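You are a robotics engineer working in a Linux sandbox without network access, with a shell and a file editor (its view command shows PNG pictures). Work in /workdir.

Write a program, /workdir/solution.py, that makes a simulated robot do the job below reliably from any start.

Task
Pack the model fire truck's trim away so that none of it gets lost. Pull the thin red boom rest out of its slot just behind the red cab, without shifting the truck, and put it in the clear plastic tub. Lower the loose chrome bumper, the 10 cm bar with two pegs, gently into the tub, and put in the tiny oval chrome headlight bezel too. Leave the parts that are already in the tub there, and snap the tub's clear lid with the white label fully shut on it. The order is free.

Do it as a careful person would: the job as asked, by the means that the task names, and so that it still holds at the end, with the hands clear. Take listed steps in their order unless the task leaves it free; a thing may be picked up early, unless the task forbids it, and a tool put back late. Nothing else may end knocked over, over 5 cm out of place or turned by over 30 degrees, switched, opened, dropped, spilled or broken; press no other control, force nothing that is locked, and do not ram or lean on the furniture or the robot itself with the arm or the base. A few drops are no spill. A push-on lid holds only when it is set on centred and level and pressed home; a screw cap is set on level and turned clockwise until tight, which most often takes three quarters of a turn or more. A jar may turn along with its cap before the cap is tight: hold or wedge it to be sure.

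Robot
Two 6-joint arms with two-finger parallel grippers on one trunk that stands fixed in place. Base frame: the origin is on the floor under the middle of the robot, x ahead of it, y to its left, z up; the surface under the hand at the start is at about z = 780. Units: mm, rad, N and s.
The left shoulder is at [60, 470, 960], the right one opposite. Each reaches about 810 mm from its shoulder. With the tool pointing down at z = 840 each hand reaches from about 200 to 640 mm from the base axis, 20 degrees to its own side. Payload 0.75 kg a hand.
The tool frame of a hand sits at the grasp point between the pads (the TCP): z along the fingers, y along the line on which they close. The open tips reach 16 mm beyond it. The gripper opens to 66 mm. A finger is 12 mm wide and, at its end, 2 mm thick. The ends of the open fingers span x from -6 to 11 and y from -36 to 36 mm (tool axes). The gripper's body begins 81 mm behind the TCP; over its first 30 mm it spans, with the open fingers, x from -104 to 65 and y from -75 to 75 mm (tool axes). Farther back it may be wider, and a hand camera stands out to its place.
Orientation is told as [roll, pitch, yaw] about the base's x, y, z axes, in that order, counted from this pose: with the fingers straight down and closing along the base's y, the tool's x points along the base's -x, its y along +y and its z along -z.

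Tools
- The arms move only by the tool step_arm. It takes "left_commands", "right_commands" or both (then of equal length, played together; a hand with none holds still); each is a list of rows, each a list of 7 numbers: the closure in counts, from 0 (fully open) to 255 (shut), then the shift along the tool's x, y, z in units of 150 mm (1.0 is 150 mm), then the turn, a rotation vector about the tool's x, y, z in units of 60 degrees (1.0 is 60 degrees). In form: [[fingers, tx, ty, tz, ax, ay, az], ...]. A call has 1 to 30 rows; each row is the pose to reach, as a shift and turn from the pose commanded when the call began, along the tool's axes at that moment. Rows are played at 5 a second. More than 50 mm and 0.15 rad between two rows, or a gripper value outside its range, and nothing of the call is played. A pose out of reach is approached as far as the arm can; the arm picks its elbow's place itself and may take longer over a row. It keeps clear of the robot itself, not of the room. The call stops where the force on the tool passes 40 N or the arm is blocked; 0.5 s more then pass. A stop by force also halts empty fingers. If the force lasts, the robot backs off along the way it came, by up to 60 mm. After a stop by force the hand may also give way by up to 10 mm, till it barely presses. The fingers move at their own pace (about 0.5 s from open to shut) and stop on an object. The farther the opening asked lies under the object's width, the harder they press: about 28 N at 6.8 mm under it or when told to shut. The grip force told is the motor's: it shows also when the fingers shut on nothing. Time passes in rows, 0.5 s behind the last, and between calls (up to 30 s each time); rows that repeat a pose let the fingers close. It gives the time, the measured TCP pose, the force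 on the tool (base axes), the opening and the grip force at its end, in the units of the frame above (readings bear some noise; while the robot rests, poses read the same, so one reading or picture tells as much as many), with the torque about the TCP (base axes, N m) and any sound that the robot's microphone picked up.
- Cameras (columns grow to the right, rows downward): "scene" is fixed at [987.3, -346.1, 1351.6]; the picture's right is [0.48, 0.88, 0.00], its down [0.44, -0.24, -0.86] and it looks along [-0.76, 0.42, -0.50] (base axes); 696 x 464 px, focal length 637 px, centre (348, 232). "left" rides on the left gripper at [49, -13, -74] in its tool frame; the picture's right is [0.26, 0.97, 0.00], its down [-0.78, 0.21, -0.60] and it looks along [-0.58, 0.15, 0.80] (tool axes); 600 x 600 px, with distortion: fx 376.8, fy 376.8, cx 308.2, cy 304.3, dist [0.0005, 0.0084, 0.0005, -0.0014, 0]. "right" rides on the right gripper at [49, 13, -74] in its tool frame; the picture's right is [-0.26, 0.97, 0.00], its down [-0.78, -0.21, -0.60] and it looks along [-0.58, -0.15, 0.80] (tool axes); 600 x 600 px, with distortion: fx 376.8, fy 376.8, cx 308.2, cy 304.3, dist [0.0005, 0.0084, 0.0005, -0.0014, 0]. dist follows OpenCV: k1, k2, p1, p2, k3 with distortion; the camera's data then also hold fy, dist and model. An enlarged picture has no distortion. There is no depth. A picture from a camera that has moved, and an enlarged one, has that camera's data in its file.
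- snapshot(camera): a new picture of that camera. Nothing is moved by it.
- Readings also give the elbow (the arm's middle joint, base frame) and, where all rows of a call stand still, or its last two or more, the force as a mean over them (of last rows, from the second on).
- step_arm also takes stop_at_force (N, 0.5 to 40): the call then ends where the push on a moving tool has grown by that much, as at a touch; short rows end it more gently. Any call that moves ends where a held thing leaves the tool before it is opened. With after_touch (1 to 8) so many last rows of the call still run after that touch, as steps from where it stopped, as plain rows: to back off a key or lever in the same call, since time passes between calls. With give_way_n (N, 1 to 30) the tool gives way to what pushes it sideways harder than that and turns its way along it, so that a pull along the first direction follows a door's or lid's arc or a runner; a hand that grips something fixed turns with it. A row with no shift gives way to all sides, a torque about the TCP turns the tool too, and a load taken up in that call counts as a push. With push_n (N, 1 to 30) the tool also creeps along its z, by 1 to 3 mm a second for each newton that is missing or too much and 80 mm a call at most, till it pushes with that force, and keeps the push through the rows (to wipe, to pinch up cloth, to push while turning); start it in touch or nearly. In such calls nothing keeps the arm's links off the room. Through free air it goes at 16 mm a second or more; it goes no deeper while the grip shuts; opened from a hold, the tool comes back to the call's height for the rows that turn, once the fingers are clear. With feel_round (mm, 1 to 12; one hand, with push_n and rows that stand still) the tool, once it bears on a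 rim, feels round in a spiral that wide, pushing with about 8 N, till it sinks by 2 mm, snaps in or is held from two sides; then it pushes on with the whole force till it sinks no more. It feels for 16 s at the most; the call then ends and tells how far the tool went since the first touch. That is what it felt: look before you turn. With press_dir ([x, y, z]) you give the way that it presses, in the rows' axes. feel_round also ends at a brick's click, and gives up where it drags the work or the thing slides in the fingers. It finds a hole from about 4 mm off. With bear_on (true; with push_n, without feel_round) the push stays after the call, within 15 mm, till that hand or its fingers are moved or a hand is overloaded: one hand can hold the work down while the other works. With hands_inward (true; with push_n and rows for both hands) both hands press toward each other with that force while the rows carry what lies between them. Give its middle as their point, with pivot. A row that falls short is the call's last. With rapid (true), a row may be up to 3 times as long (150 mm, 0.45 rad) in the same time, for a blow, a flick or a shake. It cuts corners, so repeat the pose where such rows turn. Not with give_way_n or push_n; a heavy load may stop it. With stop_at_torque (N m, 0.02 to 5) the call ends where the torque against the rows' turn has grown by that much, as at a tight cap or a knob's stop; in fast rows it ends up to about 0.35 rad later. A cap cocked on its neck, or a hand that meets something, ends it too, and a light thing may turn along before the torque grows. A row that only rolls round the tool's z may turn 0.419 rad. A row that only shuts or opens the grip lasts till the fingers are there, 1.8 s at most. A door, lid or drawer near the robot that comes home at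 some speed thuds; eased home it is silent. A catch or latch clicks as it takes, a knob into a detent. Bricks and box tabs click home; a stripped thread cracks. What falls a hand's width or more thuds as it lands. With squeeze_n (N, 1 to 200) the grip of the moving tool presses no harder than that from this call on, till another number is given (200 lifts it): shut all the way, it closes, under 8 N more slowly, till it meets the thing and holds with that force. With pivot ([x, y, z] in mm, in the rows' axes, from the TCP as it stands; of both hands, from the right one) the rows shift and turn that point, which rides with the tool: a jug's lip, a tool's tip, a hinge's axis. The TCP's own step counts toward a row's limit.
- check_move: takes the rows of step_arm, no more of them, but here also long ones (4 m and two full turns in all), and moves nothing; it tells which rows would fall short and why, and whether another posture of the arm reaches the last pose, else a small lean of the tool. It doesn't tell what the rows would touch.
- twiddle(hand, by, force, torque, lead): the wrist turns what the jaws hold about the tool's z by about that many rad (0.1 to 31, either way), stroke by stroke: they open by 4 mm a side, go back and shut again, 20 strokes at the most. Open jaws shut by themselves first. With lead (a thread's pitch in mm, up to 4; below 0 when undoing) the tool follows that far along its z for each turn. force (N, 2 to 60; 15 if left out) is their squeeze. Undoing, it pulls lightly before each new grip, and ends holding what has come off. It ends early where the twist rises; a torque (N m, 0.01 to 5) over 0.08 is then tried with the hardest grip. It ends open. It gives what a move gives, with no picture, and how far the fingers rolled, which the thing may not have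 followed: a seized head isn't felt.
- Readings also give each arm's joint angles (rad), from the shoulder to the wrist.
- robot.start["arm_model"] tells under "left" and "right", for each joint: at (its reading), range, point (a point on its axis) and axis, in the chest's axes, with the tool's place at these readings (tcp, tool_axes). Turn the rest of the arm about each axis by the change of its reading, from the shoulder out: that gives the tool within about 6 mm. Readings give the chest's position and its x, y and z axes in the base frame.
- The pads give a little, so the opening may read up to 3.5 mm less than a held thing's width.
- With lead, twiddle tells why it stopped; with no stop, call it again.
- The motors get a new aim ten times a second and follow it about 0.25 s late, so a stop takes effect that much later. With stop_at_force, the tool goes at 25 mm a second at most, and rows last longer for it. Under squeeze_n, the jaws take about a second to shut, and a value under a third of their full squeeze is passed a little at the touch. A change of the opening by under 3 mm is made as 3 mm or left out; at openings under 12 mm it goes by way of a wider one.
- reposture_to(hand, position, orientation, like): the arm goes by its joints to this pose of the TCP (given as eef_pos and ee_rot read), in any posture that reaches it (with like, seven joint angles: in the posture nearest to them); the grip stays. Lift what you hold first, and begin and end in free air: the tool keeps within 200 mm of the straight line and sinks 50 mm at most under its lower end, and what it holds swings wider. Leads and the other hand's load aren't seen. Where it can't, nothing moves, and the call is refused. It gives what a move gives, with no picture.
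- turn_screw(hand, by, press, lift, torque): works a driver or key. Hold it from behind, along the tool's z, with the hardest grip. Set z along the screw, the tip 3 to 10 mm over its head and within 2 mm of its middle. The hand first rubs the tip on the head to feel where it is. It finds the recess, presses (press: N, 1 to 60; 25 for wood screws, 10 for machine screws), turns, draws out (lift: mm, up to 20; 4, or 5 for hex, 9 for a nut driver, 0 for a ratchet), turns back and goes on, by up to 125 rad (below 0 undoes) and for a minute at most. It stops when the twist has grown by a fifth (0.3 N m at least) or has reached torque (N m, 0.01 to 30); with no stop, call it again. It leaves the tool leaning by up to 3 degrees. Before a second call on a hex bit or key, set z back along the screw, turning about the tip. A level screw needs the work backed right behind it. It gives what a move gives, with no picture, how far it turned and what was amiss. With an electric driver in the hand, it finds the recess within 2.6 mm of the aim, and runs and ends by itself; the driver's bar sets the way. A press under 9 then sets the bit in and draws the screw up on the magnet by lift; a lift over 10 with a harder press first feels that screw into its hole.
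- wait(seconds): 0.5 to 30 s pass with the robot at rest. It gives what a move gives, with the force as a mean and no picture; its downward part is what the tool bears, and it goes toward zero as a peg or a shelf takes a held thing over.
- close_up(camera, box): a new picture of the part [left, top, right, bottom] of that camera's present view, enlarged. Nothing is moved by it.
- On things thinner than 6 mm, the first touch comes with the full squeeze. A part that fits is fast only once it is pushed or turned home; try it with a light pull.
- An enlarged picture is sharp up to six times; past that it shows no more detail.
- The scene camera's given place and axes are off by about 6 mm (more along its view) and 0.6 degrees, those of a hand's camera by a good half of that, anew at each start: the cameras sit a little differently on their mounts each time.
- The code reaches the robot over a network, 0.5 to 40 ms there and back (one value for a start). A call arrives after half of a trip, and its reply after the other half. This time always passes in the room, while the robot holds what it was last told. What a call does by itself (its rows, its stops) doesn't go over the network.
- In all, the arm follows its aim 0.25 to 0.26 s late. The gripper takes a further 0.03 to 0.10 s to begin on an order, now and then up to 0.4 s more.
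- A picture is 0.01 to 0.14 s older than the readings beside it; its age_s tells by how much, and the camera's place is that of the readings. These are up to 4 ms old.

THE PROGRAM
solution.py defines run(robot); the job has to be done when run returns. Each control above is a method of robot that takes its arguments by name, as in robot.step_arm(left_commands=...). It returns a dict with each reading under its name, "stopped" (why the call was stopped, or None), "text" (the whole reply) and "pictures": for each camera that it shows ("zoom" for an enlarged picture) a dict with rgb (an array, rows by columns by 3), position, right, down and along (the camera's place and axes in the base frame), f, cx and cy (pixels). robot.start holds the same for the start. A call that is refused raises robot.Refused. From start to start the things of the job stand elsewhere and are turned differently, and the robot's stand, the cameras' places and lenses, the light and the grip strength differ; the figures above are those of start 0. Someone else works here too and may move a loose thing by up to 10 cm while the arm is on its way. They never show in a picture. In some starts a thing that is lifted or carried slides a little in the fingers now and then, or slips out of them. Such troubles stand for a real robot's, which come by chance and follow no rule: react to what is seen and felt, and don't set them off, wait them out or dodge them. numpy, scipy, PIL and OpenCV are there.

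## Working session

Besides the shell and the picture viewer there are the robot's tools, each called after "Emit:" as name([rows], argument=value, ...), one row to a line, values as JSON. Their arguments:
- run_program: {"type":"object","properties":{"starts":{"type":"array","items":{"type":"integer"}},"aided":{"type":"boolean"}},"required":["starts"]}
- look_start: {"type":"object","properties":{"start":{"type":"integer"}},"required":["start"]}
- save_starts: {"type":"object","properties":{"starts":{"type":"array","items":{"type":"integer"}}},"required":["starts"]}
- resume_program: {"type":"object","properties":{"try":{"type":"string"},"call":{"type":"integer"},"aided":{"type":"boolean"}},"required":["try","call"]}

Start 0 reads:
time_s: 0.0
left_eef_pos: [343.9, 238.5, 1098.1]
left_ee_rot: [0.005, 0.009, -0.002]
left_wrist_force: [0.6, -0.5, -0.2]
left_moment: [0.07, 0.05, 0.02]
left_grip_width: 66.0
left_grasp_force: 0.1
left_joint angles: [0.684, 0.038, 0.0, 1.398, 0.002, 1.716, 0.681]
left_elbow: [114.9, 424.8, 1257.0]
right_eef_pos: [348.6, -57.9, 1014.1]
right_ee_rot: [-0.011, 0.01, 0.002]
right_wrist_force: [0.4, -0.6, 0.6]
right_moment: [-0.06, 0.01, 0.02]
right_grip_width: 66.0
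right_grasp_force: 0.0
right_joint angles: [0.958, 0.548, 0.0, 0.925, 0.003, 1.682, 0.956]
right_elbow: [179.1, -300.0, 1185.1]
chest position: [0.0, -0.1, 960.1]
chest axes: [[1.0, -0.0002, 0.0], [0.0002, 1.0, 0.0], [0.0, 0.0, 1.0]]
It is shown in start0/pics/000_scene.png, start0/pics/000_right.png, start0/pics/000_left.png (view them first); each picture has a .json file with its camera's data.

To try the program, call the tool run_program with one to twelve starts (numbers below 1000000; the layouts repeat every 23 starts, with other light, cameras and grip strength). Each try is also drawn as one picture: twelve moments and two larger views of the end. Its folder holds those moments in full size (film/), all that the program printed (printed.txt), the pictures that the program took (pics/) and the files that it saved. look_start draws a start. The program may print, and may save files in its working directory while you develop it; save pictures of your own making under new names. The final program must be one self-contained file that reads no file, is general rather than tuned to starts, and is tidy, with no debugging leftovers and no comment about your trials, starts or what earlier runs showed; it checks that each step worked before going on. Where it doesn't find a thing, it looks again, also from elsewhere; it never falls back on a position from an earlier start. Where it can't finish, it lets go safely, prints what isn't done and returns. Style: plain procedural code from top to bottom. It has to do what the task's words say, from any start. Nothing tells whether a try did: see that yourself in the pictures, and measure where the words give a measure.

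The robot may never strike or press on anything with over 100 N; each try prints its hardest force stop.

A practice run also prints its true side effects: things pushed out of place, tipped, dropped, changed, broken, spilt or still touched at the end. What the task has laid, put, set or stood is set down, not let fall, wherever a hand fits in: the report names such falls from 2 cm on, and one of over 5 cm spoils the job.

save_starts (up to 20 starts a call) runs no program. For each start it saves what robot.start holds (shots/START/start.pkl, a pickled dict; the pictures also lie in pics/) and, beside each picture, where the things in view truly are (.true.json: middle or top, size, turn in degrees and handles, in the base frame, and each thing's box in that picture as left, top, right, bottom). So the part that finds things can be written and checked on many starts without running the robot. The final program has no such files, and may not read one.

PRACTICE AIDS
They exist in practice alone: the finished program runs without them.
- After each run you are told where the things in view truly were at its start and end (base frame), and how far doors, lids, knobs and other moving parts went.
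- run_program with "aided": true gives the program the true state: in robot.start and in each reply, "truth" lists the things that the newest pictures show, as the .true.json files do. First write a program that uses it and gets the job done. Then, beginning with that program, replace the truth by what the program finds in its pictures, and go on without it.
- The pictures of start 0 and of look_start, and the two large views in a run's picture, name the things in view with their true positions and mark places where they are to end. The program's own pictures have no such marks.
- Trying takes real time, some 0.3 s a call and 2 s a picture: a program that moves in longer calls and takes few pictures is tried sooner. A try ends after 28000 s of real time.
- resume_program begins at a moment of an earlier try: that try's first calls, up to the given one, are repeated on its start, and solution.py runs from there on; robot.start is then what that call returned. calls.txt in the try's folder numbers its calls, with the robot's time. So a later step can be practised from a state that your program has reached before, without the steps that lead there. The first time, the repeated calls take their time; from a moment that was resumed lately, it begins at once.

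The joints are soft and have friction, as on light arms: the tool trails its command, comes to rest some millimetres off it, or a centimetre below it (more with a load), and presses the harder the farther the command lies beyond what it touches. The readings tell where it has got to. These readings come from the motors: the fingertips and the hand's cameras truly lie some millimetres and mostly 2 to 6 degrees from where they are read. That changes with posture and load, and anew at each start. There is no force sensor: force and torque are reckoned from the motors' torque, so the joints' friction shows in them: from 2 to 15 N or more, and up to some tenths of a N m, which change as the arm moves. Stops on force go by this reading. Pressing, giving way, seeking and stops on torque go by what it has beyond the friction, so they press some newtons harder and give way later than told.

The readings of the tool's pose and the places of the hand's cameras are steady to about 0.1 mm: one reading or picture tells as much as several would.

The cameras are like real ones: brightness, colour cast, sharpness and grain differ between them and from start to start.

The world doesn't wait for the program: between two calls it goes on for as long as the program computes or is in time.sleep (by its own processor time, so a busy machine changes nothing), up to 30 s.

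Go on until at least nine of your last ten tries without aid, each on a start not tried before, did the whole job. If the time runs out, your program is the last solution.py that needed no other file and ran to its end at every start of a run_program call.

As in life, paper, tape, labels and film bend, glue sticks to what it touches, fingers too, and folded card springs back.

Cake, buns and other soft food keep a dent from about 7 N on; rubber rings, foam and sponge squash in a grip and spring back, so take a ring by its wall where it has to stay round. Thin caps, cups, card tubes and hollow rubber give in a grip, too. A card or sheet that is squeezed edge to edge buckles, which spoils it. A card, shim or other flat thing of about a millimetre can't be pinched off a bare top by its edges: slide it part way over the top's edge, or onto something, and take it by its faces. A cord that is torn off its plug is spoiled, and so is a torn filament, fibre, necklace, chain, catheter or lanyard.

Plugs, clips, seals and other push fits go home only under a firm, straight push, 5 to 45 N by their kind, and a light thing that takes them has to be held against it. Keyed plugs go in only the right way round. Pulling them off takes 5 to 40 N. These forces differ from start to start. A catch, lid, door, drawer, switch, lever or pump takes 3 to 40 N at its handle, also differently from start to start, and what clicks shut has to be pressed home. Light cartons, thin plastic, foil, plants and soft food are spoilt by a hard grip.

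```bash
cd /workdir; ls -laR . | head -50; cat start0/pics/*.json; nproc; free -g; python3 -c "import cv2, scipy, numpy; print(cv2.__version__, scipy.__version__, numpy.__version__)"
```

```text
.:
total 16
drwxr-xr-x  4 agent agent 4096 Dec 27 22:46 .
drwxr-xr-x 22 root  root  4096 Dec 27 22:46 ..
drwxr-xr-x  2 agent agent 4096 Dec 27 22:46 pics
drwxr-xr-x  3 agent agent 4096 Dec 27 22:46 start0

./pics:
total 8
drwxr-xr-x 2 agent agent 4096 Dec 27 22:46 .
drwxr-xr-x 4 agent agent 4096 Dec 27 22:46 ..

./start0:
total 12
drwxr-xr-x 3 agent agent 4096 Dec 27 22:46 .
drwxr-xr-x 4 agent agent 4096 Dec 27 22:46 ..
drwxr-xr-x 2 agent agent 4096 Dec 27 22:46 pics

./start0/pics:
total 1548
drwxr-xr-x 2 agent agent   4096 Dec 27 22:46 .
drwxr-xr-x 3 agent agent   4096 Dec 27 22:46 ..
-rw-r--r-- 1 agent agent    274 Jan  1  1970 000_left.json
-rw-r--r-- 1 agent agent 565935 Jan  1  1970 000_left.png
-rw-r--r-- 1 agent agent    276 Jan  1  1970 000_right.json
-rw-r--r-- 1 agent agent 465606 Jan  1  1970 000_right.png
-rw-r--r-- 1 agent agent    194 Jan  1  1970 000_scene.json
-rw-r--r-- 1 agent agent 528291 Jan  1  1970 000_scene.png
{"position": [295.7, 224.7, 1173.2], "right": [-0.2545, 0.9671, 0.0075], "down": [0.7818, 0.2012, 0.5901], "along": [0.5691, 0.1561, -0.8073], "f": 376.8, "cx": 308.2, "cy": 304.3, "fy": 376.8, "dist": [0.0005, 0.0084, 0.0005, -0.0014, 0], "model": "radial", "age_s": 0.109}{"position": [300.2, -44.8, 1089.0], "right": [0.2541, 0.9671, -0.0133], "down": [0.7832, -0.1977, 0.5895], "along": [0.5674, -0.1601, -0.8076], "f": 376.8, "cx": 308.2, "cy": 304.3, "fy": 376.8, "dist": [0.0005, 0.0084, 0.0005, -0.0014, 0], "model": "radial", "age_s": 0.122}{"position": [987.3, -346.1, 1351.6], "right": [0.4823, 0.876, 0.0], "down": [0.4413, -0.243, -0.8638], "along":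 [-0.7567, 0.4166, -0.5038], "f": 637.4, "cx": 348.0, "cy": 232.0, "age_s": 0.121}2
               total        used        free      shared  buff/cache   available
Mem:               3           0           3           0           0           3
Swap:              0           0           0
4.12.0 1.16.1 2.3.5
```

View /workdir/start0/pics/000_scene.png

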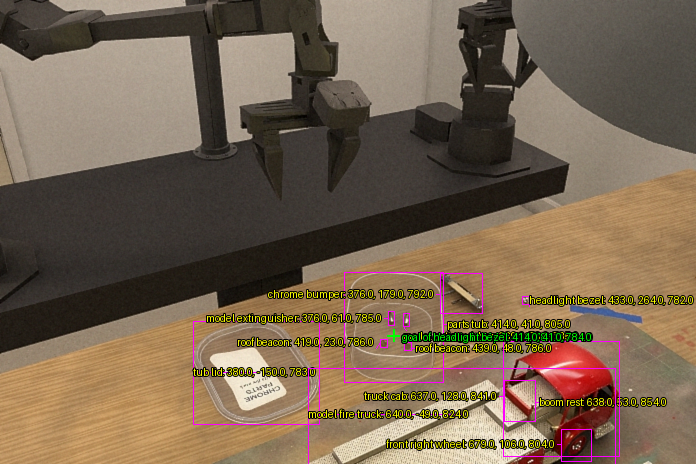

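View /workdir/start0/pics/000_right.png

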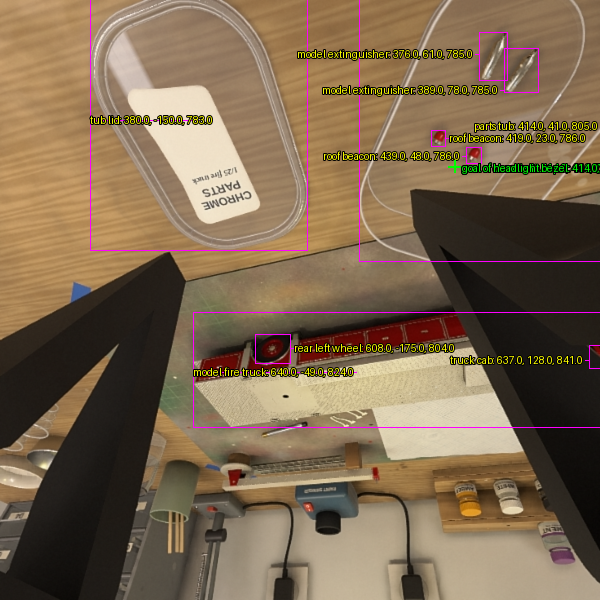

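View /workdir/start0/pics/000_left.png

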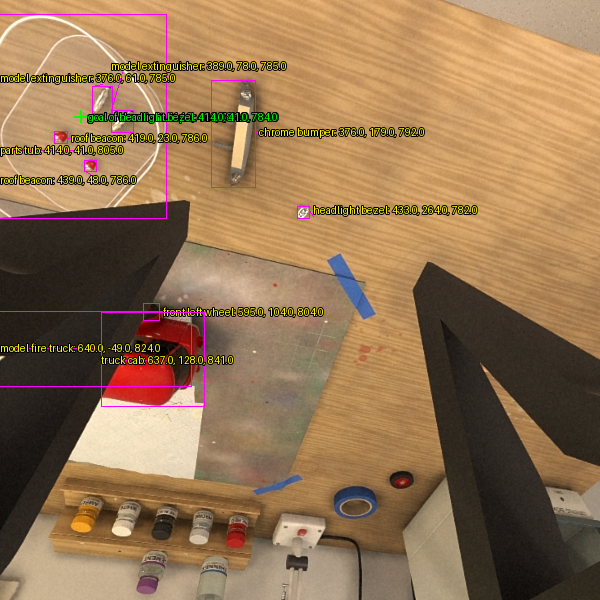

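Emit:
save_starts(starts=[0,1,2,3,4,5,6,7,8,9,10,11,12,13,14,15,16,17,18,19])

```text
shots/0: start.pkl, pics/000_scene.true.json, pics/000_right.true.json, pics/000_left.true.json
shots/1: start.pkl, pics/000_scene.true.json, pics/000_right.true.json, pics/000_left.true.json
shots/2: start.pkl, pics/000_scene.true.json, pics/000_right.true.json, pics/000_left.true.json
shots/3: start.pkl, pics/000_scene.true.json, pics/000_right.true.json, pics/000_left.true.json
shots/4: start.pkl, pics/000_scene.true.json, pics/000_right.true.json, pics/000_left.true.json
shots/5: start.pkl, pics/000_scene.true.json, pics/000_right.true.json, pics/000_left.true.json
shots/6: start.pkl, pics/000_scene.true.json, pics/000_right.true.json, pics/000_left.true.json
shots/7: start.pkl, pics/000_scene.true.json, pics/000_right.true.json, pics/000_left.true.json
shots/8: start.pkl, pics/000_scene.true.json, pics/000_right.true.json, pics/000_left.true.json
shots/9: start.pkl, pics/000_scene.true.json, pics/000_right.true.json, pics/000_left.true.json
shots/10: start.pkl, pics/000_scene.true.json, pics/000_right.true.json, pics/000_left.true.json
shots/11: start.pkl, pics/000_scene.true.json, pics/000_right.true.json, pics/000_left.true.json
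shots/12: start.pkl, pics/000_scene.true.json, pics/000_right.true.json, pics/000_left.true.json
shots/13: start.pkl, pics/000_scene.true.json, pics/000_right.true.json, pics/000_left.true.json
shots/14: start.pkl, pics/000_scene.true.json, pics/000_right.true.json, pics/000_left.true.json
shots/15: start.pkl, pics/000_scene.true.json, pics/000_right.true.json, pics/000_left.true.json
shots/16: start.pkl, pics/000_scene.true.json, pics/000_right.true.json, pics/000_left.true.json
shots/17: start.pkl, pics/000_scene.true.json, pics/000_right.true.json, pics/000_left.true.json
shots/18: start.pkl, pics/000_scene.true.json, pics/000_right.true.json, pics/000_left.true.json
shots/19: start.pkl, pics/000_scene.true.json, pics/000_right.true.json, pics/000_left.true.json
```

Emit:
look_start(start=1)

```text
time_s: 0.0
left_eef_pos: [307.5, 175.3, 1067.7]
left_ee_rot: [0.007, 0.007, -0.002]
left_wrist_force: [-0.4, -0.5, 0.0]
left_moment: [-0.01, -0.02, -0.01]
left_grip_width: 66.0
left_grasp_force: 0.0
left_joint angles: [0.871, 0.093, 0.0, 1.429, 0.002, 1.628, 0.869]
left_elbow: [116.1, 403.1, 1252.9]
right_eef_pos: [364.0, -671.3, 1062.4]
right_ee_rot: [0.019, 0.033, -0.003]
right_wrist_force: [1.1, -0.1, 1.1]
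right_moment: [0.02, 0.04, -0.01]
right_grip_width: 66.0
right_grasp_force: 0.1
right_joint angles: [-0.583, 0.044, 0.0, 1.511, -0.002, 1.627, -0.581]
right_elbow: [120.0, -509.9, 1257.0]
chest position: [-0.0, 0.1, 960.0]
chest axes: [[1.0, -0.0002, 0.0], [0.0002, 1.0, 0.0], [0.0, 0.0, 1.0]]
pictures: runs/002_start1/pics/000_scene.png, runs/002_start1/pics/000_right.png, runs/002_start1/pics/000_left.png
```

Emit:
save_starts(starts=[20,21,22,23,24,25,26,27,28,29,30,31,32,33,34,35,36,37,38,39])

```text
shots/20: start.pkl, pics/000_scene.true.json, pics/000_right.true.json, pics/000_left.true.json
shots/21: start.pkl, pics/000_scene.true.json, pics/000_right.true.json, pics/000_left.true.json
shots/22: start.pkl, pics/000_scene.true.json, pics/000_right.true.json, pics/000_left.true.json
shots/23: start.pkl, pics/000_scene.true.json, pics/000_right.true.json, pics/000_left.true.json
shots/24: start.pkl, pics/000_scene.true.json, pics/000_right.true.json, pics/000_left.true.json
shots/25: start.pkl, pics/000_scene.true.json, pics/000_right.true.json, pics/000_left.true.json
shots/26: start.pkl, pics/000_scene.true.json, pics/000_right.true.json, pics/000_left.true.json
shots/27: start.pkl, pics/000_scene.true.json, pics/000_right.true.json, pics/000_left.true.json
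shots/28: start.pkl, pics/000_scene.true.json, pics/000_right.true.json, pics/000_left.true.json
shots/29: start.pkl, pics/000_scene.true.json, pics/000_right.true.json, pics/000_left.true.json
shots/30: start.pkl, pics/000_scene.true.json, pics/000_right.true.json, pics/000_left.true.json
shots/31: start.pkl, pics/000_scene.true.json, pics/000_right.true.json, pics/000_left.true.json
shots/32: start.pkl, pics/000_scene.true.json, pics/000_right.true.json, pics/000_left.true.json
shots/33: start.pkl, pics/000_scene.true.json, pics/000_right.true.json, pics/000_left.true.json
shots/34: start.pkl, pics/000_scene.true.json, pics/000_right.true.json, pics/000_left.true.json
shots/35: start.pkl, pics/000_scene.true.json, pics/000_right.true.json, pics/000_left.true.json
shots/36: start.pkl, pics/000_scene.true.json, pics/000_right.true.json, pics/000_left.true.json
shots/37: start.pkl, pics/000_scene.true.json, pics/000_right.true.json, pics/000_left.true.json
shots/38: start.pkl, pics/000_scene.true.json, pics/000_right.true.json, pics/000_left.true.json
shots/39: start.pkl, pics/000_scene.true.json, pics/000_right.true.json, pics/000_left.true.json
```

```bash
cd /workdir; ls -R shots/0 runs; cat shots/0/pics/*.true.json; python3 -c "
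import pickle
d=pickle.load(open('shots/0/start.pkl','rb'))
for k,v in d.items():
    if k=='pictures':
        for c,p in v.items(): print(c,{a:(b if a!='rgb' else b.shape) for a,b in p.items()})
    else: print(k,repr(v))
"
```

```text
runs:
002_start1

runs/002_start1:
pics

runs/002_start1/pics:
000_left.json
000_left.png
000_right.json
000_right.png
000_scene.json
000_scene.png

shots/0:
pics
start.pkl

shots/0/pics:
000_left.json
000_left.png
000_left.true.json
000_right.json
000_right.png
000_right.true.json
000_scene.json
000_scene.png
000_scene.true.json
{"time_s": 0.0, "things": [{"name": "boom rest", "centre": [638.0, 53.0, 854.0], "size": [3.0, 42.0, 27.0], "yaw": -89.0, "tilt": 0, "foot_top_z": [841.0, 868.0]}, {"name": "parts tub", "centre": [414.0, 41.0, 805.0], "size": [128.0, 184.0, 50.0], "yaw": -124.0, "tilt": 0, "foot_top_z": [780.0, 830.0], "box": [-4, 14, 166, 218]}, {"name": "chrome bumper", "centre": [376.0, 179.0, 792.0], "size": [37.0, 96.0, 25.0], "yaw": -89.0, "tilt": 0, "foot_top_z": [780.0, 805.0], "box": [211, 80, 255, 187]}, {"name": "headlight bezel", "centre": [433.0, 264.0, 782.0], "size": [15.0, 8.0, 4.0], "yaw": -26.0, "tilt": 0, "foot_top_z": [780.0, 784.0], "box": [297, 206, 309, 218]}, {"name": "roof beacon", "centre": [419.0, 23.0, 786.0], "size": [9.0, 9.0, 12.0], "yaw": -128.0, "tilt": 100, "foot_top_z": [779.0, 792.0], "box": [54, 131, 67, 143]}, {"name": "tub lid", "centre": [380.0, -150.0, 783.0], "size": [132.0, 188.0, 7.0], "yaw": -90.0, "tilt": 0, "foot_top_z": [780.0, 787.0]}, {"name": "model extinguisher", "centre": [376.0, 61.0, 785.0], "size": [7.0, 25.0, 7.0], "yaw": -118.0, "tilt": 15, "foot_top_z": [780.0, 789.0], "box": [92, 86, 112, 113]}, {"name": "roof beacon", "centre": [439.0, 48.0, 786.0], "size": [9.0, 9.0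, 12.0], "yaw": -128.0, "tilt": 100, "foot_top_z": [779.0, 792.0], "box": [84, 160, 96, 171]}, {"name": "model extinguisher", "centre": [389.0, 78.0, 785.0], "size": [7.0, 25.0, 7.0], "yaw": -128.0, "tilt": 15, "foot_top_z": [780.0, 789.0], "box": [111, 110, 133, 132]}, {"name": "model fire truck", "centre": [640.0, -49.0, 824.0], "size": [452.0, 101.0, 66.0], "yaw": -89.0, "tilt": 0, "foot_top_z": [790.0, 857.0], "box": [-1, 311, 191, 386]}, {"name": "rear left wheel", "centre": [608.0, -175.0, 804.0], "moves": "turns", "axis": [1.0, 0.02, 0.0], "pivot": [608.0, -175.0, 804.0], "now": -0.0, "shut_open": [0.0, 360.0]}, {"name": "front left wheel", "centre": [595.0, 104.0, 804.0], "moves": "turns", "axis": [1.0, 0.02, 0.0], "pivot": [595.0, 104.0, 804.0], "now": -0.0, "shut_open": [0.0, 360.0], "box": [143, 303, 159, 320]}, {"name": "truck cab", "centre": [637.0, 128.0, 841.0], "size": [111.0, 99.0, 76.0], "yaw": -89.0, "tilt": 0, "foot_top_z": [803.0, 879.0], "box": [101, 312, 204, 406]}, {"name": "front right wheel", "centre": [679.0, 106.0, 804.0], "moves": "turns", "axis": [1.0, 0.02, 0.0], "pivot": [679.0, 106.0, 804.0], "now": -0.0, "shut_open": [0.0, 360.0]}]}{"time_s": 0.0, "things": [{"name": "boom rest", "centre": [638.0, 53.0, 854.0], "size": [3.0, 42.0, 27.0], "yaw": -89.0, "tilt": 0, "foot_top_z": [841.0, 868.0]}, {"name": "parts tub", "centre": [414.0, 41.0, 805.0], "size": [128.0, 184.0, 50.0], "yaw": -124.0, "tilt": 0, "foot_top_z": [780.0, 830.0], "box": [359, -6, 618, 261]}, {"name": "chrome bumper", "centre": [376.0, 179.0, 792.0], "size": [37.0, 96.0, 25.0], "yaw": -89.0, "tilt": 0, "foot_top_z": [780.0, 805.0]}, {"name": "headlight bezel", "centre": [433.0, 264.0, 782.0], "size": [15.0, 8.0, 4.0], "yaw": -26.0, "tilt": 0, "foot_top_z": [780.0, 784.0]},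 {"name": "roof beacon", "centre": [419.0, 23.0, 786.0], "size": [9.0, 9.0, 12.0], "yaw": -128.0, "tilt": 100, "foot_top_z": [779.0, 792.0], "box": [431, 130, 445, 146]}, {"name": "tub lid", "centre": [380.0, -150.0, 783.0], "size": [132.0, 188.0, 7.0], "yaw": -90.0, "tilt": 0, "foot_top_z": [780.0, 787.0], "box": [90, -5, 307, 250]}, {"name": "model extinguisher", "centre": [376.0, 61.0, 785.0], "size": [7.0, 25.0, 7.0], "yaw": -118.0, "tilt": 15, "foot_top_z": [780.0, 789.0], "box": [479, 32, 507, 80]}, {"name": "roof beacon", "centre": [439.0, 48.0, 786.0], "size": [9.0, 9.0, 12.0], "yaw": -128.0, "tilt": 100, "foot_top_z": [779.0, 792.0], "box": [466, 147, 481, 163]}, {"name": "model extinguisher", "centre": [389.0, 78.0, 785.0], "size": [7.0, 25.0, 7.0], "yaw": -128.0, "tilt": 15, "foot_top_z": [780.0, 789.0], "box": [504, 48, 538, 92]}, {"name": "model fire truck", "centre": [640.0, -49.0, 824.0], "size": [452.0, 101.0, 66.0], "yaw": -89.0, "tilt": 0, "foot_top_z": [790.0, 857.0], "box": [193, 312, 615, 427]}, {"name": "rear left wheel", "centre": [608.0, -175.0, 804.0], "moves": "turns", "axis": [1.0, 0.02, 0.0], "pivot": [608.0, -175.0, 804.0], "now": -0.0, "shut_open": [0.0, 360.0], "box": [255, 334, 290, 363]}, {"name": "front left wheel", "centre": [595.0, 104.0, 804.0], "moves": "turns", "axis": [1.0, 0.02, 0.0], "pivot": [595.0, 104.0, 804.0], "now": -0.0, "shut_open": [0.0, 360.0]}, {"name": "truck cab", "centre": [637.0, 128.0, 841.0], "size": [111.0, 99.0, 76.0], "yaw": -89.0, "tilt": 0, "foot_top_z": [803.0, 879.0], "box": [589, 345, 615, 368]}, {"name": "front right wheel", "centre": [679.0, 106.0, 804.0], "moves": "turns", "axis": [1.0, 0.02, 0.0], "pivot": [679.0, 106.0, 804.0], "now": -0.0, "shut_open": [0.0, 360.0]}]}{"time_s": 0.0, "things": [{"name":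 "boom rest", "centre": [638.0, 53.0, 854.0], "size": [3.0, 42.0, 27.0], "yaw": -89.0, "tilt": 0, "foot_top_z": [841.0, 868.0], "box": [504, 380, 535, 421]}, {"name": "parts tub", "centre": [414.0, 41.0, 805.0], "size": [128.0, 184.0, 50.0], "yaw": -124.0, "tilt": 0, "foot_top_z": [780.0, 830.0], "box": [344, 272, 443, 382]}, {"name": "chrome bumper", "centre": [376.0, 179.0, 792.0], "size": [37.0, 96.0, 25.0], "yaw": -89.0, "tilt": 0, "foot_top_z": [780.0, 805.0], "box": [440, 273, 482, 313]}, {"name": "headlight bezel", "centre": [433.0, 264.0, 782.0], "size": [15.0, 8.0, 4.0], "yaw": -26.0, "tilt": 0, "foot_top_z": [780.0, 784.0], "box": [522, 296, 529, 304]}, {"name": "roof beacon", "centre": [419.0, 23.0, 786.0], "size": [9.0, 9.0, 12.0], "yaw": -128.0, "tilt": 100, "foot_top_z": [779.0, 792.0], "box": [380, 339, 387, 347]}, {"name": "tub lid", "centre": [380.0, -150.0, 783.0], "size": [132.0, 188.0, 7.0], "yaw": -90.0, "tilt": 0, "foot_top_z": [780.0, 787.0], "box": [193, 321, 319, 424]}, {"name": "model extinguisher", "centre": [376.0, 61.0, 785.0], "size": [7.0, 25.0, 7.0], "yaw": -118.0, "tilt": 15, "foot_top_z": [780.0, 789.0], "box": [388, 311, 394, 325]}, {"name": "roof beacon", "centre": [439.0, 48.0, 786.0], "size": [9.0, 9.0, 12.0], "yaw": -128.0, "tilt": 100, "foot_top_z": [779.0, 792.0], "box": [404, 342, 411, 350]}, {"name": "model extinguisher", "centre": [389.0, 78.0, 785.0], "size": [7.0, 25.0, 7.0], "yaw": -128.0, "tilt": 15, "foot_top_z": [780.0, 789.0], "box": [403, 313, 409, 326]}, {"name": "model fire truck", "centre": [640.0, -49.0, 824.0], "size": [452.0, 101.0, 66.0], "yaw": -89.0, "tilt": 0, "foot_top_z": [790.0, 857.0], "box": [308, 368, 615, 464]}, {"name": "rear left wheel", "centre": [608.0, -175.0, 804.0], "moves": "turns", "axis": [1.0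, 0.02, 0.0], "pivot": [608.0, -175.0, 804.0], "now": -0.0, "shut_open": [0.0, 360.0]}, {"name": "front left wheel", "centre": [595.0, 104.0, 804.0], "moves": "turns", "axis": [1.0, 0.02, 0.0], "pivot": [595.0, 104.0, 804.0], "now": -0.0, "shut_open": [0.0, 360.0]}, {"name": "truck cab", "centre": [637.0, 128.0, 841.0], "size": [111.0, 99.0, 76.0], "yaw": -89.0, "tilt": 0, "foot_top_z": [803.0, 879.0], "box": [503, 341, 619, 456]}, {"name": "front right wheel", "centre": [679.0, 106.0, 804.0], "moves": "turns", "axis": [1.0, 0.02, 0.0], "pivot": [679.0, 106.0, 804.0], "now": -0.0, "shut_open": [0.0, 360.0], "box": [561, 429, 591, 461]}]}stopped None
text 'time_s: 0.0\nleft_eef_pos: [343.9, 238.5, 1098.1]\nleft_ee_rot: [0.005, 0.009, -0.002]\nleft_wrist_force: [0.6, -0.5, -0.2]\nleft_moment: [0.07, 0.05, 0.02]\nleft_grip_width: 66.0\nleft_grasp_force: 0.1\nleft_joint angles: [0.684, 0.038, 0.0, 1.398, 0.002, 1.716, 0.681]\nleft_elbow: [114.9, 424.8, 1257.0]\nright_eef_pos: [348.6, -57.9, 1014.1]\nright_ee_rot: [-0.011, 0.01, 0.002]\nright_wrist_force: [0.4, -0.6, 0.6]\nright_moment: [-0.06, 0.01, 0.02]\nright_grip_width: 66.0\nright_grasp_force: 0.0\nright_joint angles: [0.958, 0.548, 0.0, 0.925, 0.003, 1.682, 0.956]\nright_elbow: [179.1, -300.0, 1185.1]\nchest position: [0.0, -0.1, 960.1]\nchest axes: [[1.0, -0.0002, 0.0], [0.0002, 1.0, 0.0], [0.0, 0.0, 1.0]]'
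time_s 0.0
left_eef_pos [343.9, 238.5, 1098.1]
left_ee_rot [0.005, 0.009, -0.002]
left_wrist_force [0.6, -0.5, -0.2]
left_moment [0.07, 0.05, 0.02]
left_grip_width 66.0
left_grasp_force 0.1
left_joint angles [0.684, 0.038, 0.0, 1.398, 0.002, 1.716, 0.681]
left_elbow [114.9, 424.8, 1257.0]
right_eef_pos [348.6, -57.9, 1014.1]
right_ee_rot [-0.011, 0.01, 0.002]
right_wrist_force [0.4, -0.6, 0.6]
right_moment [-0.06, 0.01, 0.02]
right_grip_width 66.0
right_grasp_force 0.0
right_joint angles [0.958, 0.548, 0.0, 0.925, 0.003, 1.682, 0.956]
right_elbow [179.1, -300.0, 1185.1]
chest position [0.0, -0.1, 960.1]
chest axes [[1.0, -0.0002, 0.0], [0.0002, 1.0, 0.0], [0.0, 0.0, 1.0]]
scene {'position': array([ 987.3, -346.1, 1351.6]), 'right': array([0.4823, 0.876 , 0.    ]), 'down': array([ 0.4413, -0.243 , -0.8638]), 'along': array([-0.7567,  0.4166, -0.5038]), 'f': 637.4, 'cx': 348.0, 'cy': 232.0, 'age_s': 0.121, 'rgb': (464, 696, 3)}
right {'position': array([ 300.2,  -44.8, 1089. ]), 'right': array([ 0.2541,  0.9671, -0.0133]), 'down': array([ 0.7832, -0.1977,  0.5895]), 'along': array([ 0.5674, -0.1601, -0.8076]), 'f': 376.8, 'cx': 308.2, 'cy': 304.3, 'fy': 376.8, 'dist': array([ 0.0005,  0.0084,  0.0005, -0.0014,  0.    ]), 'model': 'radial', 'age_s': 0.122, 'rgb': (600, 600, 3)}
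left {'position': array([ 295.7,  224.7, 1173.2]), 'right': array([-0.2545,  0.9671,  0.0075]), 'down': array([0.7818, 0.2012, 0.5901]), 'along': array([ 0.5691,  0.1561, -0.8073]), 'f': 376.8, 'cx': 308.2, 'cy': 304.3, 'fy': 376.8, 'dist': array([ 0.0005,  0.0084,  0.0005, -0.0014,  0.    ]), 'model': 'radial', 'age_s': 0.109, 'rgb': (600, 600, 3)}
arm_model {'left': {'at': [0.6833, 0.03875, 0.0, 1.39731, 0.00087, 1.71618, 0.6812], 'range': [[-3.05433, 3.05433], [-1.81514, 1.22173], [0.0, 0.0], [0.03491, 3.10669], [-3.05433, 3.05433], [-1.8326, 2.19911], [-3.05433, 3.05433]], 'point': [[60.0, 470.0, -48.0], [60.0, 470.0, 0.0], [60.0, 470.0, 0.0], [115.1, 425.1, 297.5], [268.8, 300.0, 324.3], [345.7, 237.4, 337.8], [344.8, 238.0, 233.0]], 'axis': [[0.0, 0.0, -1.0], [0.6314, 0.7755, 0.0], [0.0, 0.0, 0.0], [0.6314, 0.7755, 0.0], [-0.7684, 0.6256, -0.1344], [0.6315, 0.7754, -0.0009], [0.0088, -0.006, 0.9999]], 'slides': [False, False, False, False, False, False, False], 'tcp': [344.0, 238.6, 138.1], 'tool_axes': [[-1.0, 0.0014, 0.008], [0.0014, 1.0, 0.006], [-0.008, 0.006, -1.0]]}, 'right': {'at': [0.95853, 0.54873, 0.0, 0.9252, 0.00349, 1.68197, 0.95609], 'range': [[-3.05433, 3.05433], [-1.81514, 1.22173], [0.0, 0.0], [0.03491, 3.10669], [-3.05433, 3.05433], [-1.8326, 2.19911], [-3.05433, 3.05433]], 'point': [[60.0, -470.0, -48.1], [60.0, -470.0, 0.0], [60.0, -470.0, 0.0], [179.1, -300.4, 224.9], [293.5, -137.5, 244.3], [350.7, -56.0, 253.9], [349.5, -57.0, 149.2]], 'axis': [[0.0, 0.0, 1.0], [-0.8184, 0.5747, 0.0], [0.0, 0.0, 0.0], [-0.8184, 0.5747, 0.0], [0.572, 0.8146, 0.0967], [-0.8186, 0.5744, 0.0034], [-0.0111, -0.0098, -0.9999]], 'slides': [False, False, False, False, False, False, False], 'tcp': [348.6, -58.0, 54.2], 'tool_axes': [[-0.9999, -0.002, 0.0103], [-0.0021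, 1.0, -0.0098], [-0.0103, -0.0098, -0.9999]]}}
```

```bash
cd /workdir; mkdir -p dev; cat > dev/tab.py <<'E'
import json,pickle,glob
import numpy as np
for s in range(40):
    th={}
    for c in ['scene','left','right']:
        for t in json.load(open(f'shots/{s}/pics/000_{c}.true.json'))['things']:
            th.setdefault(t['name'],t)
    d=pickle.load(open(f'shots/{s}/start.pkl','rb'))
    o=f'{s:2d} '
    for n in ['boom rest','parts tub','tub lid','chrome bumper','headlight bezel','model fire truck']:
        t=th.get(n)
        o+= f"{n.split()[-1]}:"+(f"{[int(x) for x in t['centre']]},{int(t['yaw'])},t{t['tilt']} " if t else 'none ')
    print(o.replace(', ',','))
    print('     sizes',[th[n]['size'] for n in ['boom rest','parts tub','tub lid','chrome bumper','headlight bezel'] if n in th], 'L',d['left_eef_pos'],'R',d['right_eef_pos'], 'cam', d['pictures']['scene']['position'], set(th)-{'boom rest','parts tub','tub lid','chrome bumper','headlight bezel','model fire truck','roof beacon','model extinguisher','rear left wheel','front left wheel','truck cab','front right wheel'})
E
python3 dev/tab.py
```

```text
 0 rest:[638,53,854],-89,t0 tub:[414,41,805],-124,t0 lid:[380,-150,783],-90,t0 bumper:[376,179,792],-89,t0 bezel:[433,264,782],-26,t0 truck:[640,-49,824],-89,t0 
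     sizes [[3.0, 42.0, 27.0], [128.0, 184.0, 50.0], [132.0, 188.0, 7.0], [37.0, 96.0, 25.0], [15.0, 8.0, 4.0]] L [343.9, 238.5, 1098.1] R [348.6, -57.9, 1014.1] cam [ 987.3 -346.1 1351.6] set()
 1 rest:[638,53,854],-89,t0 tub:[378,47,805],162,t0 lid:none bumper:[458,224,792],156,t0 bezel:[248,230,782],-175,t0 truck:none 
     sizes [[3.0, 42.0, 27.0], [128.0, 184.0, 50.0], [37.0, 96.0, 25.0], [15.0, 8.0, 4.0]] L [307.5, 175.3, 1067.7] R [364.0, -671.3, 1062.4] cam [ 275.7  697.3 1253.7] {'cement brush', 'dusting brush', 'sanding block', 'wide paint brush', 'wax tin', 'fine paint brush'}
 2 rest:[638,54,854],-89,t0 tub:[405,39,805],-171,t0 lid:none bumper:[348,219,792],177,t0 bezel:[295,220,782],55,t0 truck:none 
     sizes [[3.0, 42.0, 27.0], [128.0, 184.0, 50.0], [37.0, 96.0, 25.0], [15.0, 8.0, 4.0]] L [306.0, 179.1, 1110.0] R [361.3, -675.1, 1063.7] cam [ 530.6  610.6 1433.4] {'cement brush', 'dusting brush', 'sanding block', 'wide paint brush', 'wax tin', 'fine paint brush', 'magnifier head'}
 3 rest:[638,53,854],-89,t0 tub:[368,36,805],-80,t0 lid:[380,-150,783],-90,t0 bumper:[335,272,792],-18,t0 bezel:[449,150,782],-24,t0 truck:[640,-49,824],-89,t0 
     sizes [[3.0, 42.0, 27.0], [128.0, 184.0, 50.0], [132.0, 188.0, 7.0], [37.0, 96.0, 25.0], [15.0, 8.0, 4.0]] L [283.4, 213.0, 1132.2] R [285.2, -52.1, 1042.2] cam [ 594.9 -525.4 1465.4] {'magnifier head'}
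 4 rest:[638,103,854],-89,t0 tub:[380,80,805],-90,t0 lid:[380,-100,783],-90,t0 bumper:[388,217,792],62,t0 bezel:[264,225,782],-83,t0 truck:[640,1,824],-89,t0 
     sizes [[3.0, 42.0, 27.0], [128.0, 184.0, 50.0], [132.0, 188.0, 7.0], [37.0, 96.0, 25.0], [15.0, 8.0, 4.0]] L [346.0, 235.4, 1017.0] R [288.6, -27.2, 1077.0] cam [ 104.5  735.5 1197.8] set()
 5 rest:[638,54,854],-89,t0 tub:[380,30,805],-90,t0 lid:[380,-150,783],-90,t0 bumper:[372,248,792],58,t0 bezel:[345,115,782],84,t0 truck:[640,-49,824],-89,t0 
     sizes [[3.0, 42.0, 27.0], [128.0, 184.0, 50.0], [132.0, 188.0, 7.0], [37.0, 96.0, 25.0], [15.0, 8.0, 4.0]] L [374.3, 186.7, 1015.6] R [272.7, -98.8, 1059.2] cam [ 332.8 -624.6 1399.4] {'mirror head'}
 6 rest:[638,53,854],-89,t0 tub:[398,48,805],-42,t0 lid:[380,-150,783],-90,t0 bumper:[387,283,792],-16,t0 bezel:[256,284,782],-63,t0 truck:[640,-49,824],-89,t0 
     sizes [[3.0, 42.0, 27.0], [128.0, 184.0, 50.0], [132.0, 188.0, 7.0], [37.0, 96.0, 25.0], [15.0, 8.0, 4.0]] L [354.5, 221.9, 1066.1] R [279.1, -77.9, 1077.7] cam [ 395.4  783.9 1370.3] {'magnifier head'}
 7 rest:[638,53,854],-89,t0 tub:[408,41,805],110,t0 lid:[380,-150,783],-90,t0 bumper:[348,275,792],161,t0 bezel:[422,259,782],-19,t0 truck:[640,-49,824],-89,t0 
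     sizes [[3.0, 42.0, 27.0], [128.0, 184.0, 50.0], [132.0, 188.0, 7.0], [37.0, 96.0, 25.0], [15.0, 8.0, 4.0]] L [309.8, 172.5, 1101.7] R [340.6, -95.6, 1015.1] cam [ 759.9  637.7 1408.8] {'magnifier head'}
 8 rest:[638,54,854],-89,t0 tub:[415,28,805],94,t0 lid:[380,-150,783],-90,t0 bumper:[338,299,792],32,t0 bezel:[286,122,782],-151,t0 truck:none 
     sizes [[3.0, 42.0, 27.0], [128.0, 184.0, 50.0], [132.0, 188.0, 7.0], [37.0, 96.0, 25.0], [15.0, 8.0, 4.0]] L [453.1, 309.4, 1015.9] R [275.1, -90.9, 1090.8] cam [ 528.5 -496.8 1522.3] {'clothes peg leg', 'magnifier head', 'clothes peg'}
 9 rest:[638,53,854],-89,t0 tub:[370,44,805],-105,t0 lid:[380,-150,783],-90,t0 bumper:[302,252,792],27,t0 bezel:[244,168,782],-113,t0 truck:[640,-49,824],-89,t0 
     sizes [[3.0, 42.0, 27.0], [128.0, 184.0, 50.0], [132.0, 188.0, 7.0], [37.0, 96.0, 25.0], [15.0, 8.0, 4.0]] L [360.9, 277.3, 1058.2] R [340.2, -97.6, 1039.1] cam [ 224.6  309.  1708. ] {'magnifier head'}
10 rest:[638,-146,854],-89,t0 tub:[392,-156,805],169,t0 lid:[380,-350,783],-90,t0 bumper:[384,14,792],-144,t0 bezel:[285,72,782],128,t0 truck:[640,-249,824],-89,t0 
     sizes [[3.0, 42.0, 27.0], [128.0, 184.0, 50.0], [132.0, 188.0, 7.0], [37.0, 96.0, 25.0], [15.0, 8.0, 4.0]] L [350.9, 47.8, 1014.7] R [318.5, -311.7, 1096.9] cam [ 523.9  541.3 1341.5] {'magnifier head'}
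11 rest:[638,53,854],-89,t0 tub:[390,31,805],-11,t0 lid:[380,-150,783],-90,t0 bumper:[393,240,792],-103,t0 bezel:[320,298,782],36,t0 truck:[640,-49,824],-89,t0 
     sizes [[3.0, 42.0, 27.0], [128.0, 184.0, 50.0], [132.0, 188.0, 7.0], [37.0, 96.0, 25.0], [15.0, 8.0, 4.0]] L [311.1, 170.6, 1114.7] R [338.5, -103.2, 1015.0] cam [ 284.5  797.5 1274.5] set()
12 rest:[638,53,854],-89,t0 tub:[390,19,805],73,t0 lid:[380,-150,783],-90,t0 bumper:[376,303,792],-88,t0 bezel:[354,183,782],-139,t0 truck:[640,-49,824],-89,t0 
     sizes [[3.0, 42.0, 27.0], [128.0, 184.0, 50.0], [132.0, 188.0, 7.0], [37.0, 96.0, 25.0], [15.0, 8.0, 4.0]] L [317.6, 158.8, 1087.2] R [334.0, -116.4, 1015.5] cam [ 449.4  656.5 1530.9] {'magnifier head'}
13 rest:[638,53,854],-89,t0 tub:[364,29,805],-2,t0 lid:[380,-150,783],-90,t0 bumper:[331,303,792],5,t0 bezel:[246,59,782],-100,t0 truck:[640,-49,824],-89,t0 
     sizes [[3.0, 42.0, 27.0], [128.0, 184.0, 50.0], [132.0, 188.0, 7.0], [37.0, 96.0, 25.0], [15.0, 8.0, 4.0]] L [320.0, 152.0, 1015.7] R [284.7, -55.1, 1071.7] cam [ 571.5 -589.8 1376.8] set()
14 rest:[638,53,854],-89,t0 tub:[372,47,805],-140,t0 lid:[380,-150,783],-90,t0 bumper:[450,289,792],-30,t0 bezel:[300,299,782],7,t0 truck:[640,-49,824],-89,t0 
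     sizes [[3.0, 42.0, 27.0], [128.0, 184.0, 50.0], [132.0, 188.0, 7.0], [37.0, 96.0, 25.0], [15.0, 8.0, 4.0]] L [352.0, 271.1, 1105.4] R [346.8, -72.4, 1014.6] cam [ 405.6  761.8 1412.8] {'magnifier head'}
15 rest:[638,103,854],-89,t0 tub:[380,80,805],-90,t0 lid:[380,-100,783],-90,t0 bumper:[430,211,792],122,t0 bezel:[354,263,782],-174,t0 truck:[640,1,824],-89,t0 
     sizes [[3.0, 42.0, 27.0], [128.0, 184.0, 50.0], [132.0, 188.0, 7.0], [37.0, 96.0, 25.0], [15.0, 8.0, 4.0]] L [322.0, 267.2, 1091.7] R [283.3, -62.1, 1075.5] cam [ 524.1  568.5 1553.6] {'magnifier head'}
16 rest:[638,53,854],-89,t0 tub:[401,11,805],-99,t0 lid:[380,-150,783],-90,t0 bumper:[297,230,792],147,t0 bezel:[273,124,782],-63,t0 truck:[640,-49,824],-89,t0 
     sizes [[3.0, 42.0, 27.0], [128.0, 184.0, 50.0], [132.0, 188.0, 7.0], [37.0, 96.0, 25.0], [15.0, 8.0, 4.0]] L [296.6, 194.5, 1125.5] R [281.4, -70.4, 1082.5] cam [ 440.6 -556.7 1466.6] set()
17 rest:[638,53,854],-89,t0 tub:[406,29,805],109,t0 lid:[380,-150,783],-90,t0 bumper:[379,268,792],99,t0 bezel:[351,145,782],109,t0 truck:[640,-49,824],-89,t0 
     sizes [[3.0, 42.0, 27.0], [128.0, 184.0, 50.0], [132.0, 188.0, 7.0], [37.0, 96.0, 25.0], [15.0, 8.0, 4.0]] L [294.9, 196.6, 1128.4] R [283.1, -62.0, 1048.5] cam [ 841.5 -475.1 1393.9] {'magnifier head'}
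18 rest:[638,53,854],-89,t0 tub:[380,30,805],-90,t0 lid:[380,-150,783],-90,t0 bumper:[396,166,792],-134,t0 bezel:[256,174,782],154,t0 truck:[640,-49,824],-89,t0 
     sizes [[3.0, 42.0, 27.0], [128.0, 184.0, 50.0], [132.0, 188.0, 7.0], [37.0, 96.0, 25.0], [15.0, 8.0, 4.0]] L [294.9, 196.7, 1137.1] R [279.4, -77.1, 1072.1] cam [ 397.   -44.4 1750.9] {'magnifier head'}
19 rest:[638,54,854],-89,t0 tub:[371,11,805],-78,t0 lid:[380,-150,783],-90,t0 bumper:[396,298,792],-129,t0 bezel:[247,54,782],-160,t0 truck:[640,-49,824],-89,t0 
     sizes [[3.0, 42.0, 27.0], [128.0, 184.0, 50.0], [132.0, 188.0, 7.0], [37.0, 96.0, 25.0], [15.0, 8.0, 4.0]] L [365.2, 204.1, 1016.8] R [272.3, -100.6, 1085.5] cam [ 454.  -531.6 1516. ] set()
20 rest:[638,103,854],-89,t0 tub:[371,86,805],-130,t0 lid:[380,-100,783],-90,t0 bumper:[403,315,792],-24,t0 bezel:[279,259,782],-38,t0 truck:[640,1,824],-89,t0 
     sizes [[3.0, 42.0, 27.0], [128.0, 184.0, 50.0], [132.0, 188.0, 7.0], [37.0, 96.0, 25.0], [15.0, 8.0, 4.0]] L [342.9, 239.4, 1068.1] R [353.2, -22.7, 1013.8] cam [ 631.2  828.2 1254.5] set()
21 rest:[638,103,854],-89,t0 tub:[405,85,805],6,t0 lid:[380,-100,783],-90,t0 bumper:[426,392,792],43,t0 bezel:[343,211,782],-135,t0 truck:[640,1,824],-89,t0 
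     sizes [[3.0, 42.0, 27.0], [128.0, 184.0, 50.0], [132.0, 188.0, 7.0], [37.0, 96.0, 25.0], [15.0, 8.0, 4.0]] L [283.3, 213.6, 1131.9] R [353.4, -23.1, 1014.1] cam [ 875.1  768.6 1278.3] {'magnifier head', 'rear right wheel'}
22 rest:[638,54,854],-89,t0 tub:[393,28,805],-101,t0 lid:[380,-150,783],-90,t0 bumper:[443,263,792],13,t0 bezel:[364,278,782],102,t0 truck:[640,-49,824],-89,t0 
     sizes [[3.0, 42.0, 27.0], [128.0, 184.0, 50.0], [132.0, 188.0, 7.0], [37.0, 96.0, 25.0], [15.0, 8.0, 4.0]] L [413.7, 279.7, 1016.3] R [337.7, -105.2, 1015.3] cam [ 620.2  -12.4 1755.6] {'clothes peg leg', 'magnifier head', 'clothes peg'}
23 rest:[638,53,854],-89,t0 tub:[414,41,805],-124,t0 lid:[380,-150,783],-90,t0 bumper:[376,179,792],-89,t0 bezel:[433,264,782],-26,t0 truck:[640,-49,824],-89,t0 
     sizes [[3.0, 42.0, 27.0], [128.0, 184.0, 50.0], [132.0, 188.0, 7.0], [37.0, 96.0, 25.0], [15.0, 8.0, 4.0]] L [260.1, 128.4, 1100.4] R [335.1, -111.7, 1015.4] cam [ 407.4  -63.5 1765.6] {'magnifier head'}
24 rest:[638,53,854],-89,t0 tub:[378,47,805],162,t0 lid:[380,-150,783],-90,t0 bumper:[458,224,792],156,t0 bezel:[248,230,782],-175,t0 truck:[640,-49,824],-89,t0 
     sizes [[3.0, 42.0, 27.0], [128.0, 184.0, 50.0], [132.0, 188.0, 7.0], [37.0, 96.0, 25.0], [15.0, 8.0, 4.0]] L [279.2, 217.5, 1135.8] R [282.7, -65.2, 1079.3] cam [-186.8  411.4 1376.7] set()
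25 rest:[638,53,854],-89,t0 tub:[405,39,805],-171,t0 lid:[380,-150,783],-90,t0 bumper:[348,218,792],177,t0 bezel:[295,220,782],55,t0 truck:[640,-49,824],-89,t0 
     sizes [[3.0, 42.0, 27.0], [128.0, 184.0, 50.0], [132.0, 188.0, 7.0], [37.0, 96.0, 25.0], [15.0, 8.0, 4.0]] L [316.3, 160.4, 1069.9] R [283.0, -64.4, 1051.1] cam [ 556.3  585.7 1514.6] {'magnifier head'}
26 rest:[638,54,854],-89,t0 tub:[368,36,805],-80,t0 lid:[380,-150,783],-90,t0 bumper:[335,272,792],-18,t0 bezel:[449,150,782],-24,t0 truck:none 
     sizes [[3.0, 42.0, 27.0], [128.0, 184.0, 50.0], [132.0, 188.0, 7.0], [37.0, 96.0, 25.0], [15.0, 8.0, 4.0]] L [401.7, 290.6, 1038.8] R [285.8, -48.8, 1074.6] cam [ 920.1 -330.5 1399.2] {'clothes peg leg', 'clothes peg'}
27 rest:[638,103,854],-89,t0 tub:[380,80,805],-90,t0 lid:[380,-100,783],-90,t0 bumper:[388,217,792],62,t0 bezel:[264,225,782],-83,t0 truck:[640,1,824],-89,t0 
     sizes [[3.0, 42.0, 27.0], [128.0, 184.0, 50.0], [132.0, 188.0, 7.0], [37.0, 96.0, 25.0], [15.0, 8.0, 4.0]] L [288.0, 206.8, 1116.3] R [283.9, -58.3, 1044.4] cam [ 543.8  261.6 1712.1] {'magnifier head'}
28 rest:[638,53,854],-89,t0 tub:[380,30,805],-90,t0 lid:[380,-150,783],-90,t0 bumper:[372,248,792],58,t0 bezel:[345,115,782],84,t0 truck:[640,-49,824],-89,t0 
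     sizes [[3.0, 42.0, 27.0], [128.0, 184.0, 50.0], [132.0, 188.0, 7.0], [37.0, 96.0, 25.0], [15.0, 8.0, 4.0]] L [295.0, 196.8, 1114.4] R [284.4, -55.9, 1066.4] cam [ 347.1  677.6 1464.8] {'magnifier head'}
29 rest:[638,53,854],-89,t0 tub:[398,48,805],-42,t0 lid:[380,-150,783],-90,t0 bumper:[387,283,792],-16,t0 bezel:[256,284,782],-63,t0 truck:[640,-49,824],-89,t0 
     sizes [[3.0, 42.0, 27.0], [128.0, 184.0, 50.0], [132.0, 188.0, 7.0], [37.0, 96.0, 25.0], [15.0, 8.0, 4.0]] L [300.5, 186.8, 1088.8] R [350.3, -50.9, 1014.2] cam [ 536.4  637.  1546.8] {'magnifier head'}
30 rest:[638,53,854],-89,t0 tub:[408,41,805],110,t0 lid:[380,-150,783],-90,t0 bumper:[348,275,792],161,t0 bezel:[422,259,782],-19,t0 truck:[640,-49,824],-89,t0 
     sizes [[3.0, 42.0, 27.0], [128.0, 184.0, 50.0], [132.0, 188.0, 7.0], [37.0, 96.0, 25.0], [15.0, 8.0, 4.0]] L [371.5, 192.9, 1016.2] R [283.0, -59.8, 1052.4] cam [ 611.7  283.3 1722.4] {'magnifier head'}
31 rest:[638,54,854],-89,t0 tub:[415,28,805],94,t0 lid:[380,-150,783],-90,t0 bumper:[338,299,792],32,t0 bezel:[286,122,782],-151,t0 truck:none 
     sizes [[3.0, 42.0, 27.0], [128.0, 184.0, 50.0], [132.0, 188.0, 7.0], [37.0, 96.0, 25.0], [15.0, 8.0, 4.0]] L [305.4, 180.1, 1116.8] R [271.2, -102.2, 1077.2] cam [ 352.1 -574.9 1453.1] set()
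32 rest:[638,53,854],-89,t0 tub:[370,44,805],-105,t0 lid:[380,-150,783],-90,t0 bumper:[302,252,792],27,t0 bezel:[244,168,782],-113,t0 truck:[640,-49,824],-89,t0 
     sizes [[3.0, 42.0, 27.0], [128.0, 184.0, 50.0], [132.0, 188.0, 7.0], [37.0, 96.0, 25.0], [15.0, 8.0, 4.0]] L [342.9, 239.7, 1053.9] R [350.2, -52.3, 1014.4] cam [ 161.5  272.1 1706.3] set()
33 rest:[638,-147,854],-89,t0 tub:[392,-156,805],169,t0 lid:[380,-350,783],-90,t0 bumper:[384,13,792],-144,t0 bezel:[285,72,782],128,t0 truck:[639,-249,824],-89,t0 
     sizes [[3.0, 42.0, 27.0], [128.0, 184.0, 50.0], [132.0, 188.0, 7.0], [37.0, 96.0, 25.0], [15.0, 8.0, 4.0]] L [349.2, 58.7, 1014.6] R [359.7, -371.4, 1129.8] cam [1020.6  256.8 1238.8] set()
34 rest:[638,54,854],-89,t0 tub:[390,31,805],-11,t0 lid:[380,-150,783],-90,t0 bumper:[393,240,792],-103,t0 bezel:[320,298,782],36,t0 truck:[640,-49,824],-89,t0 
     sizes [[3.0, 42.0, 27.0], [128.0, 184.0, 50.0], [132.0, 188.0, 7.0], [37.0, 96.0, 25.0], [15.0, 8.0, 4.0]] L [352.5, 225.6, 1016.8] R [336.4, -109.9, 1015.4] cam [ 693.5  612.4 1481.8] {'magnifier head'}
35 rest:[638,53,854],-89,t0 tub:[390,19,805],73,t0 lid:[380,-150,783],-90,t0 bumper:[376,303,792],-88,t0 bezel:[354,183,782],-139,t0 truck:[640,-49,824],-89,t0 
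     sizes [[3.0, 42.0, 27.0], [128.0, 184.0, 50.0], [132.0, 188.0, 7.0], [37.0, 96.0, 25.0], [15.0, 8.0, 4.0]] L [337.0, 249.0, 1111.4] R [340.5, -96.9, 1047.4] cam [-133.1  426.4 1478.4] {'magnifier head'}
36 rest:[638,54,854],-89,t0 tub:[364,29,805],-2,t0 lid:[380,-150,783],-90,t0 bumper:[331,303,792],6,t0 bezel:[246,59,782],-100,t0 truck:[640,-49,824],-89,t0 
     sizes [[3.0, 42.0, 27.0], [128.0, 184.0, 50.0], [132.0, 188.0, 7.0], [37.0, 96.0, 25.0], [15.0, 8.0, 4.0]] L [347.6, 233.3, 1086.2] R [333.9, -116.4, 1016.0] cam [-212.6  490.9 1356.8] set()
37 rest:[638,53,854],-89,t0 tub:[372,47,805],-140,t0 lid:[380,-150,783],-90,t0 bumper:[450,289,792],-30,t0 bezel:[300,299,782],7,t0 truck:none 
     sizes [[3.0, 42.0, 27.0], [128.0, 184.0, 50.0], [132.0, 188.0, 7.0], [37.0, 96.0, 25.0], [15.0, 8.0, 4.0]] L [454.0, 361.8, 1047.3] R [344.9, -80.6, 1014.5] cam [-152.4  423.4 1494.7] {'clothes peg leg', 'magnifier head', 'clothes peg'}
38 rest:[638,104,854],-89,t0 tub:[380,80,805],-90,t0 lid:[380,-100,783],-90,t0 bumper:[430,211,792],122,t0 bezel:[354,263,782],-174,t0 truck:[640,1,824],-89,t0 
     sizes [[3.0, 42.0, 27.0], [128.0, 184.0, 50.0], [132.0, 188.0, 7.0], [37.0, 96.0, 25.0], [15.0, 8.0, 4.0]] L [402.5, 253.2, 1045.2] R [350.2, -50.0, 1014.5] cam [ 738.9  710.2 1238.1] set()
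39 rest:[638,53,854],-89,t0 tub:[401,11,805],-99,t0 lid:[380,-150,783],-90,t0 bumper:[297,230,792],147,t0 bezel:[273,124,782],-63,t0 truck:[640,-49,824],-89,t0 
     sizes [[3.0, 42.0, 27.0], [128.0, 184.0, 50.0], [132.0, 188.0, 7.0], [37.0, 96.0, 25.0], [15.0, 8.0, 4.0]] L [312.7, 167.2, 1112.0] R [329.3, -130.7, 1048.9] cam [ 791.9 -451.8 1395.7] set()
```

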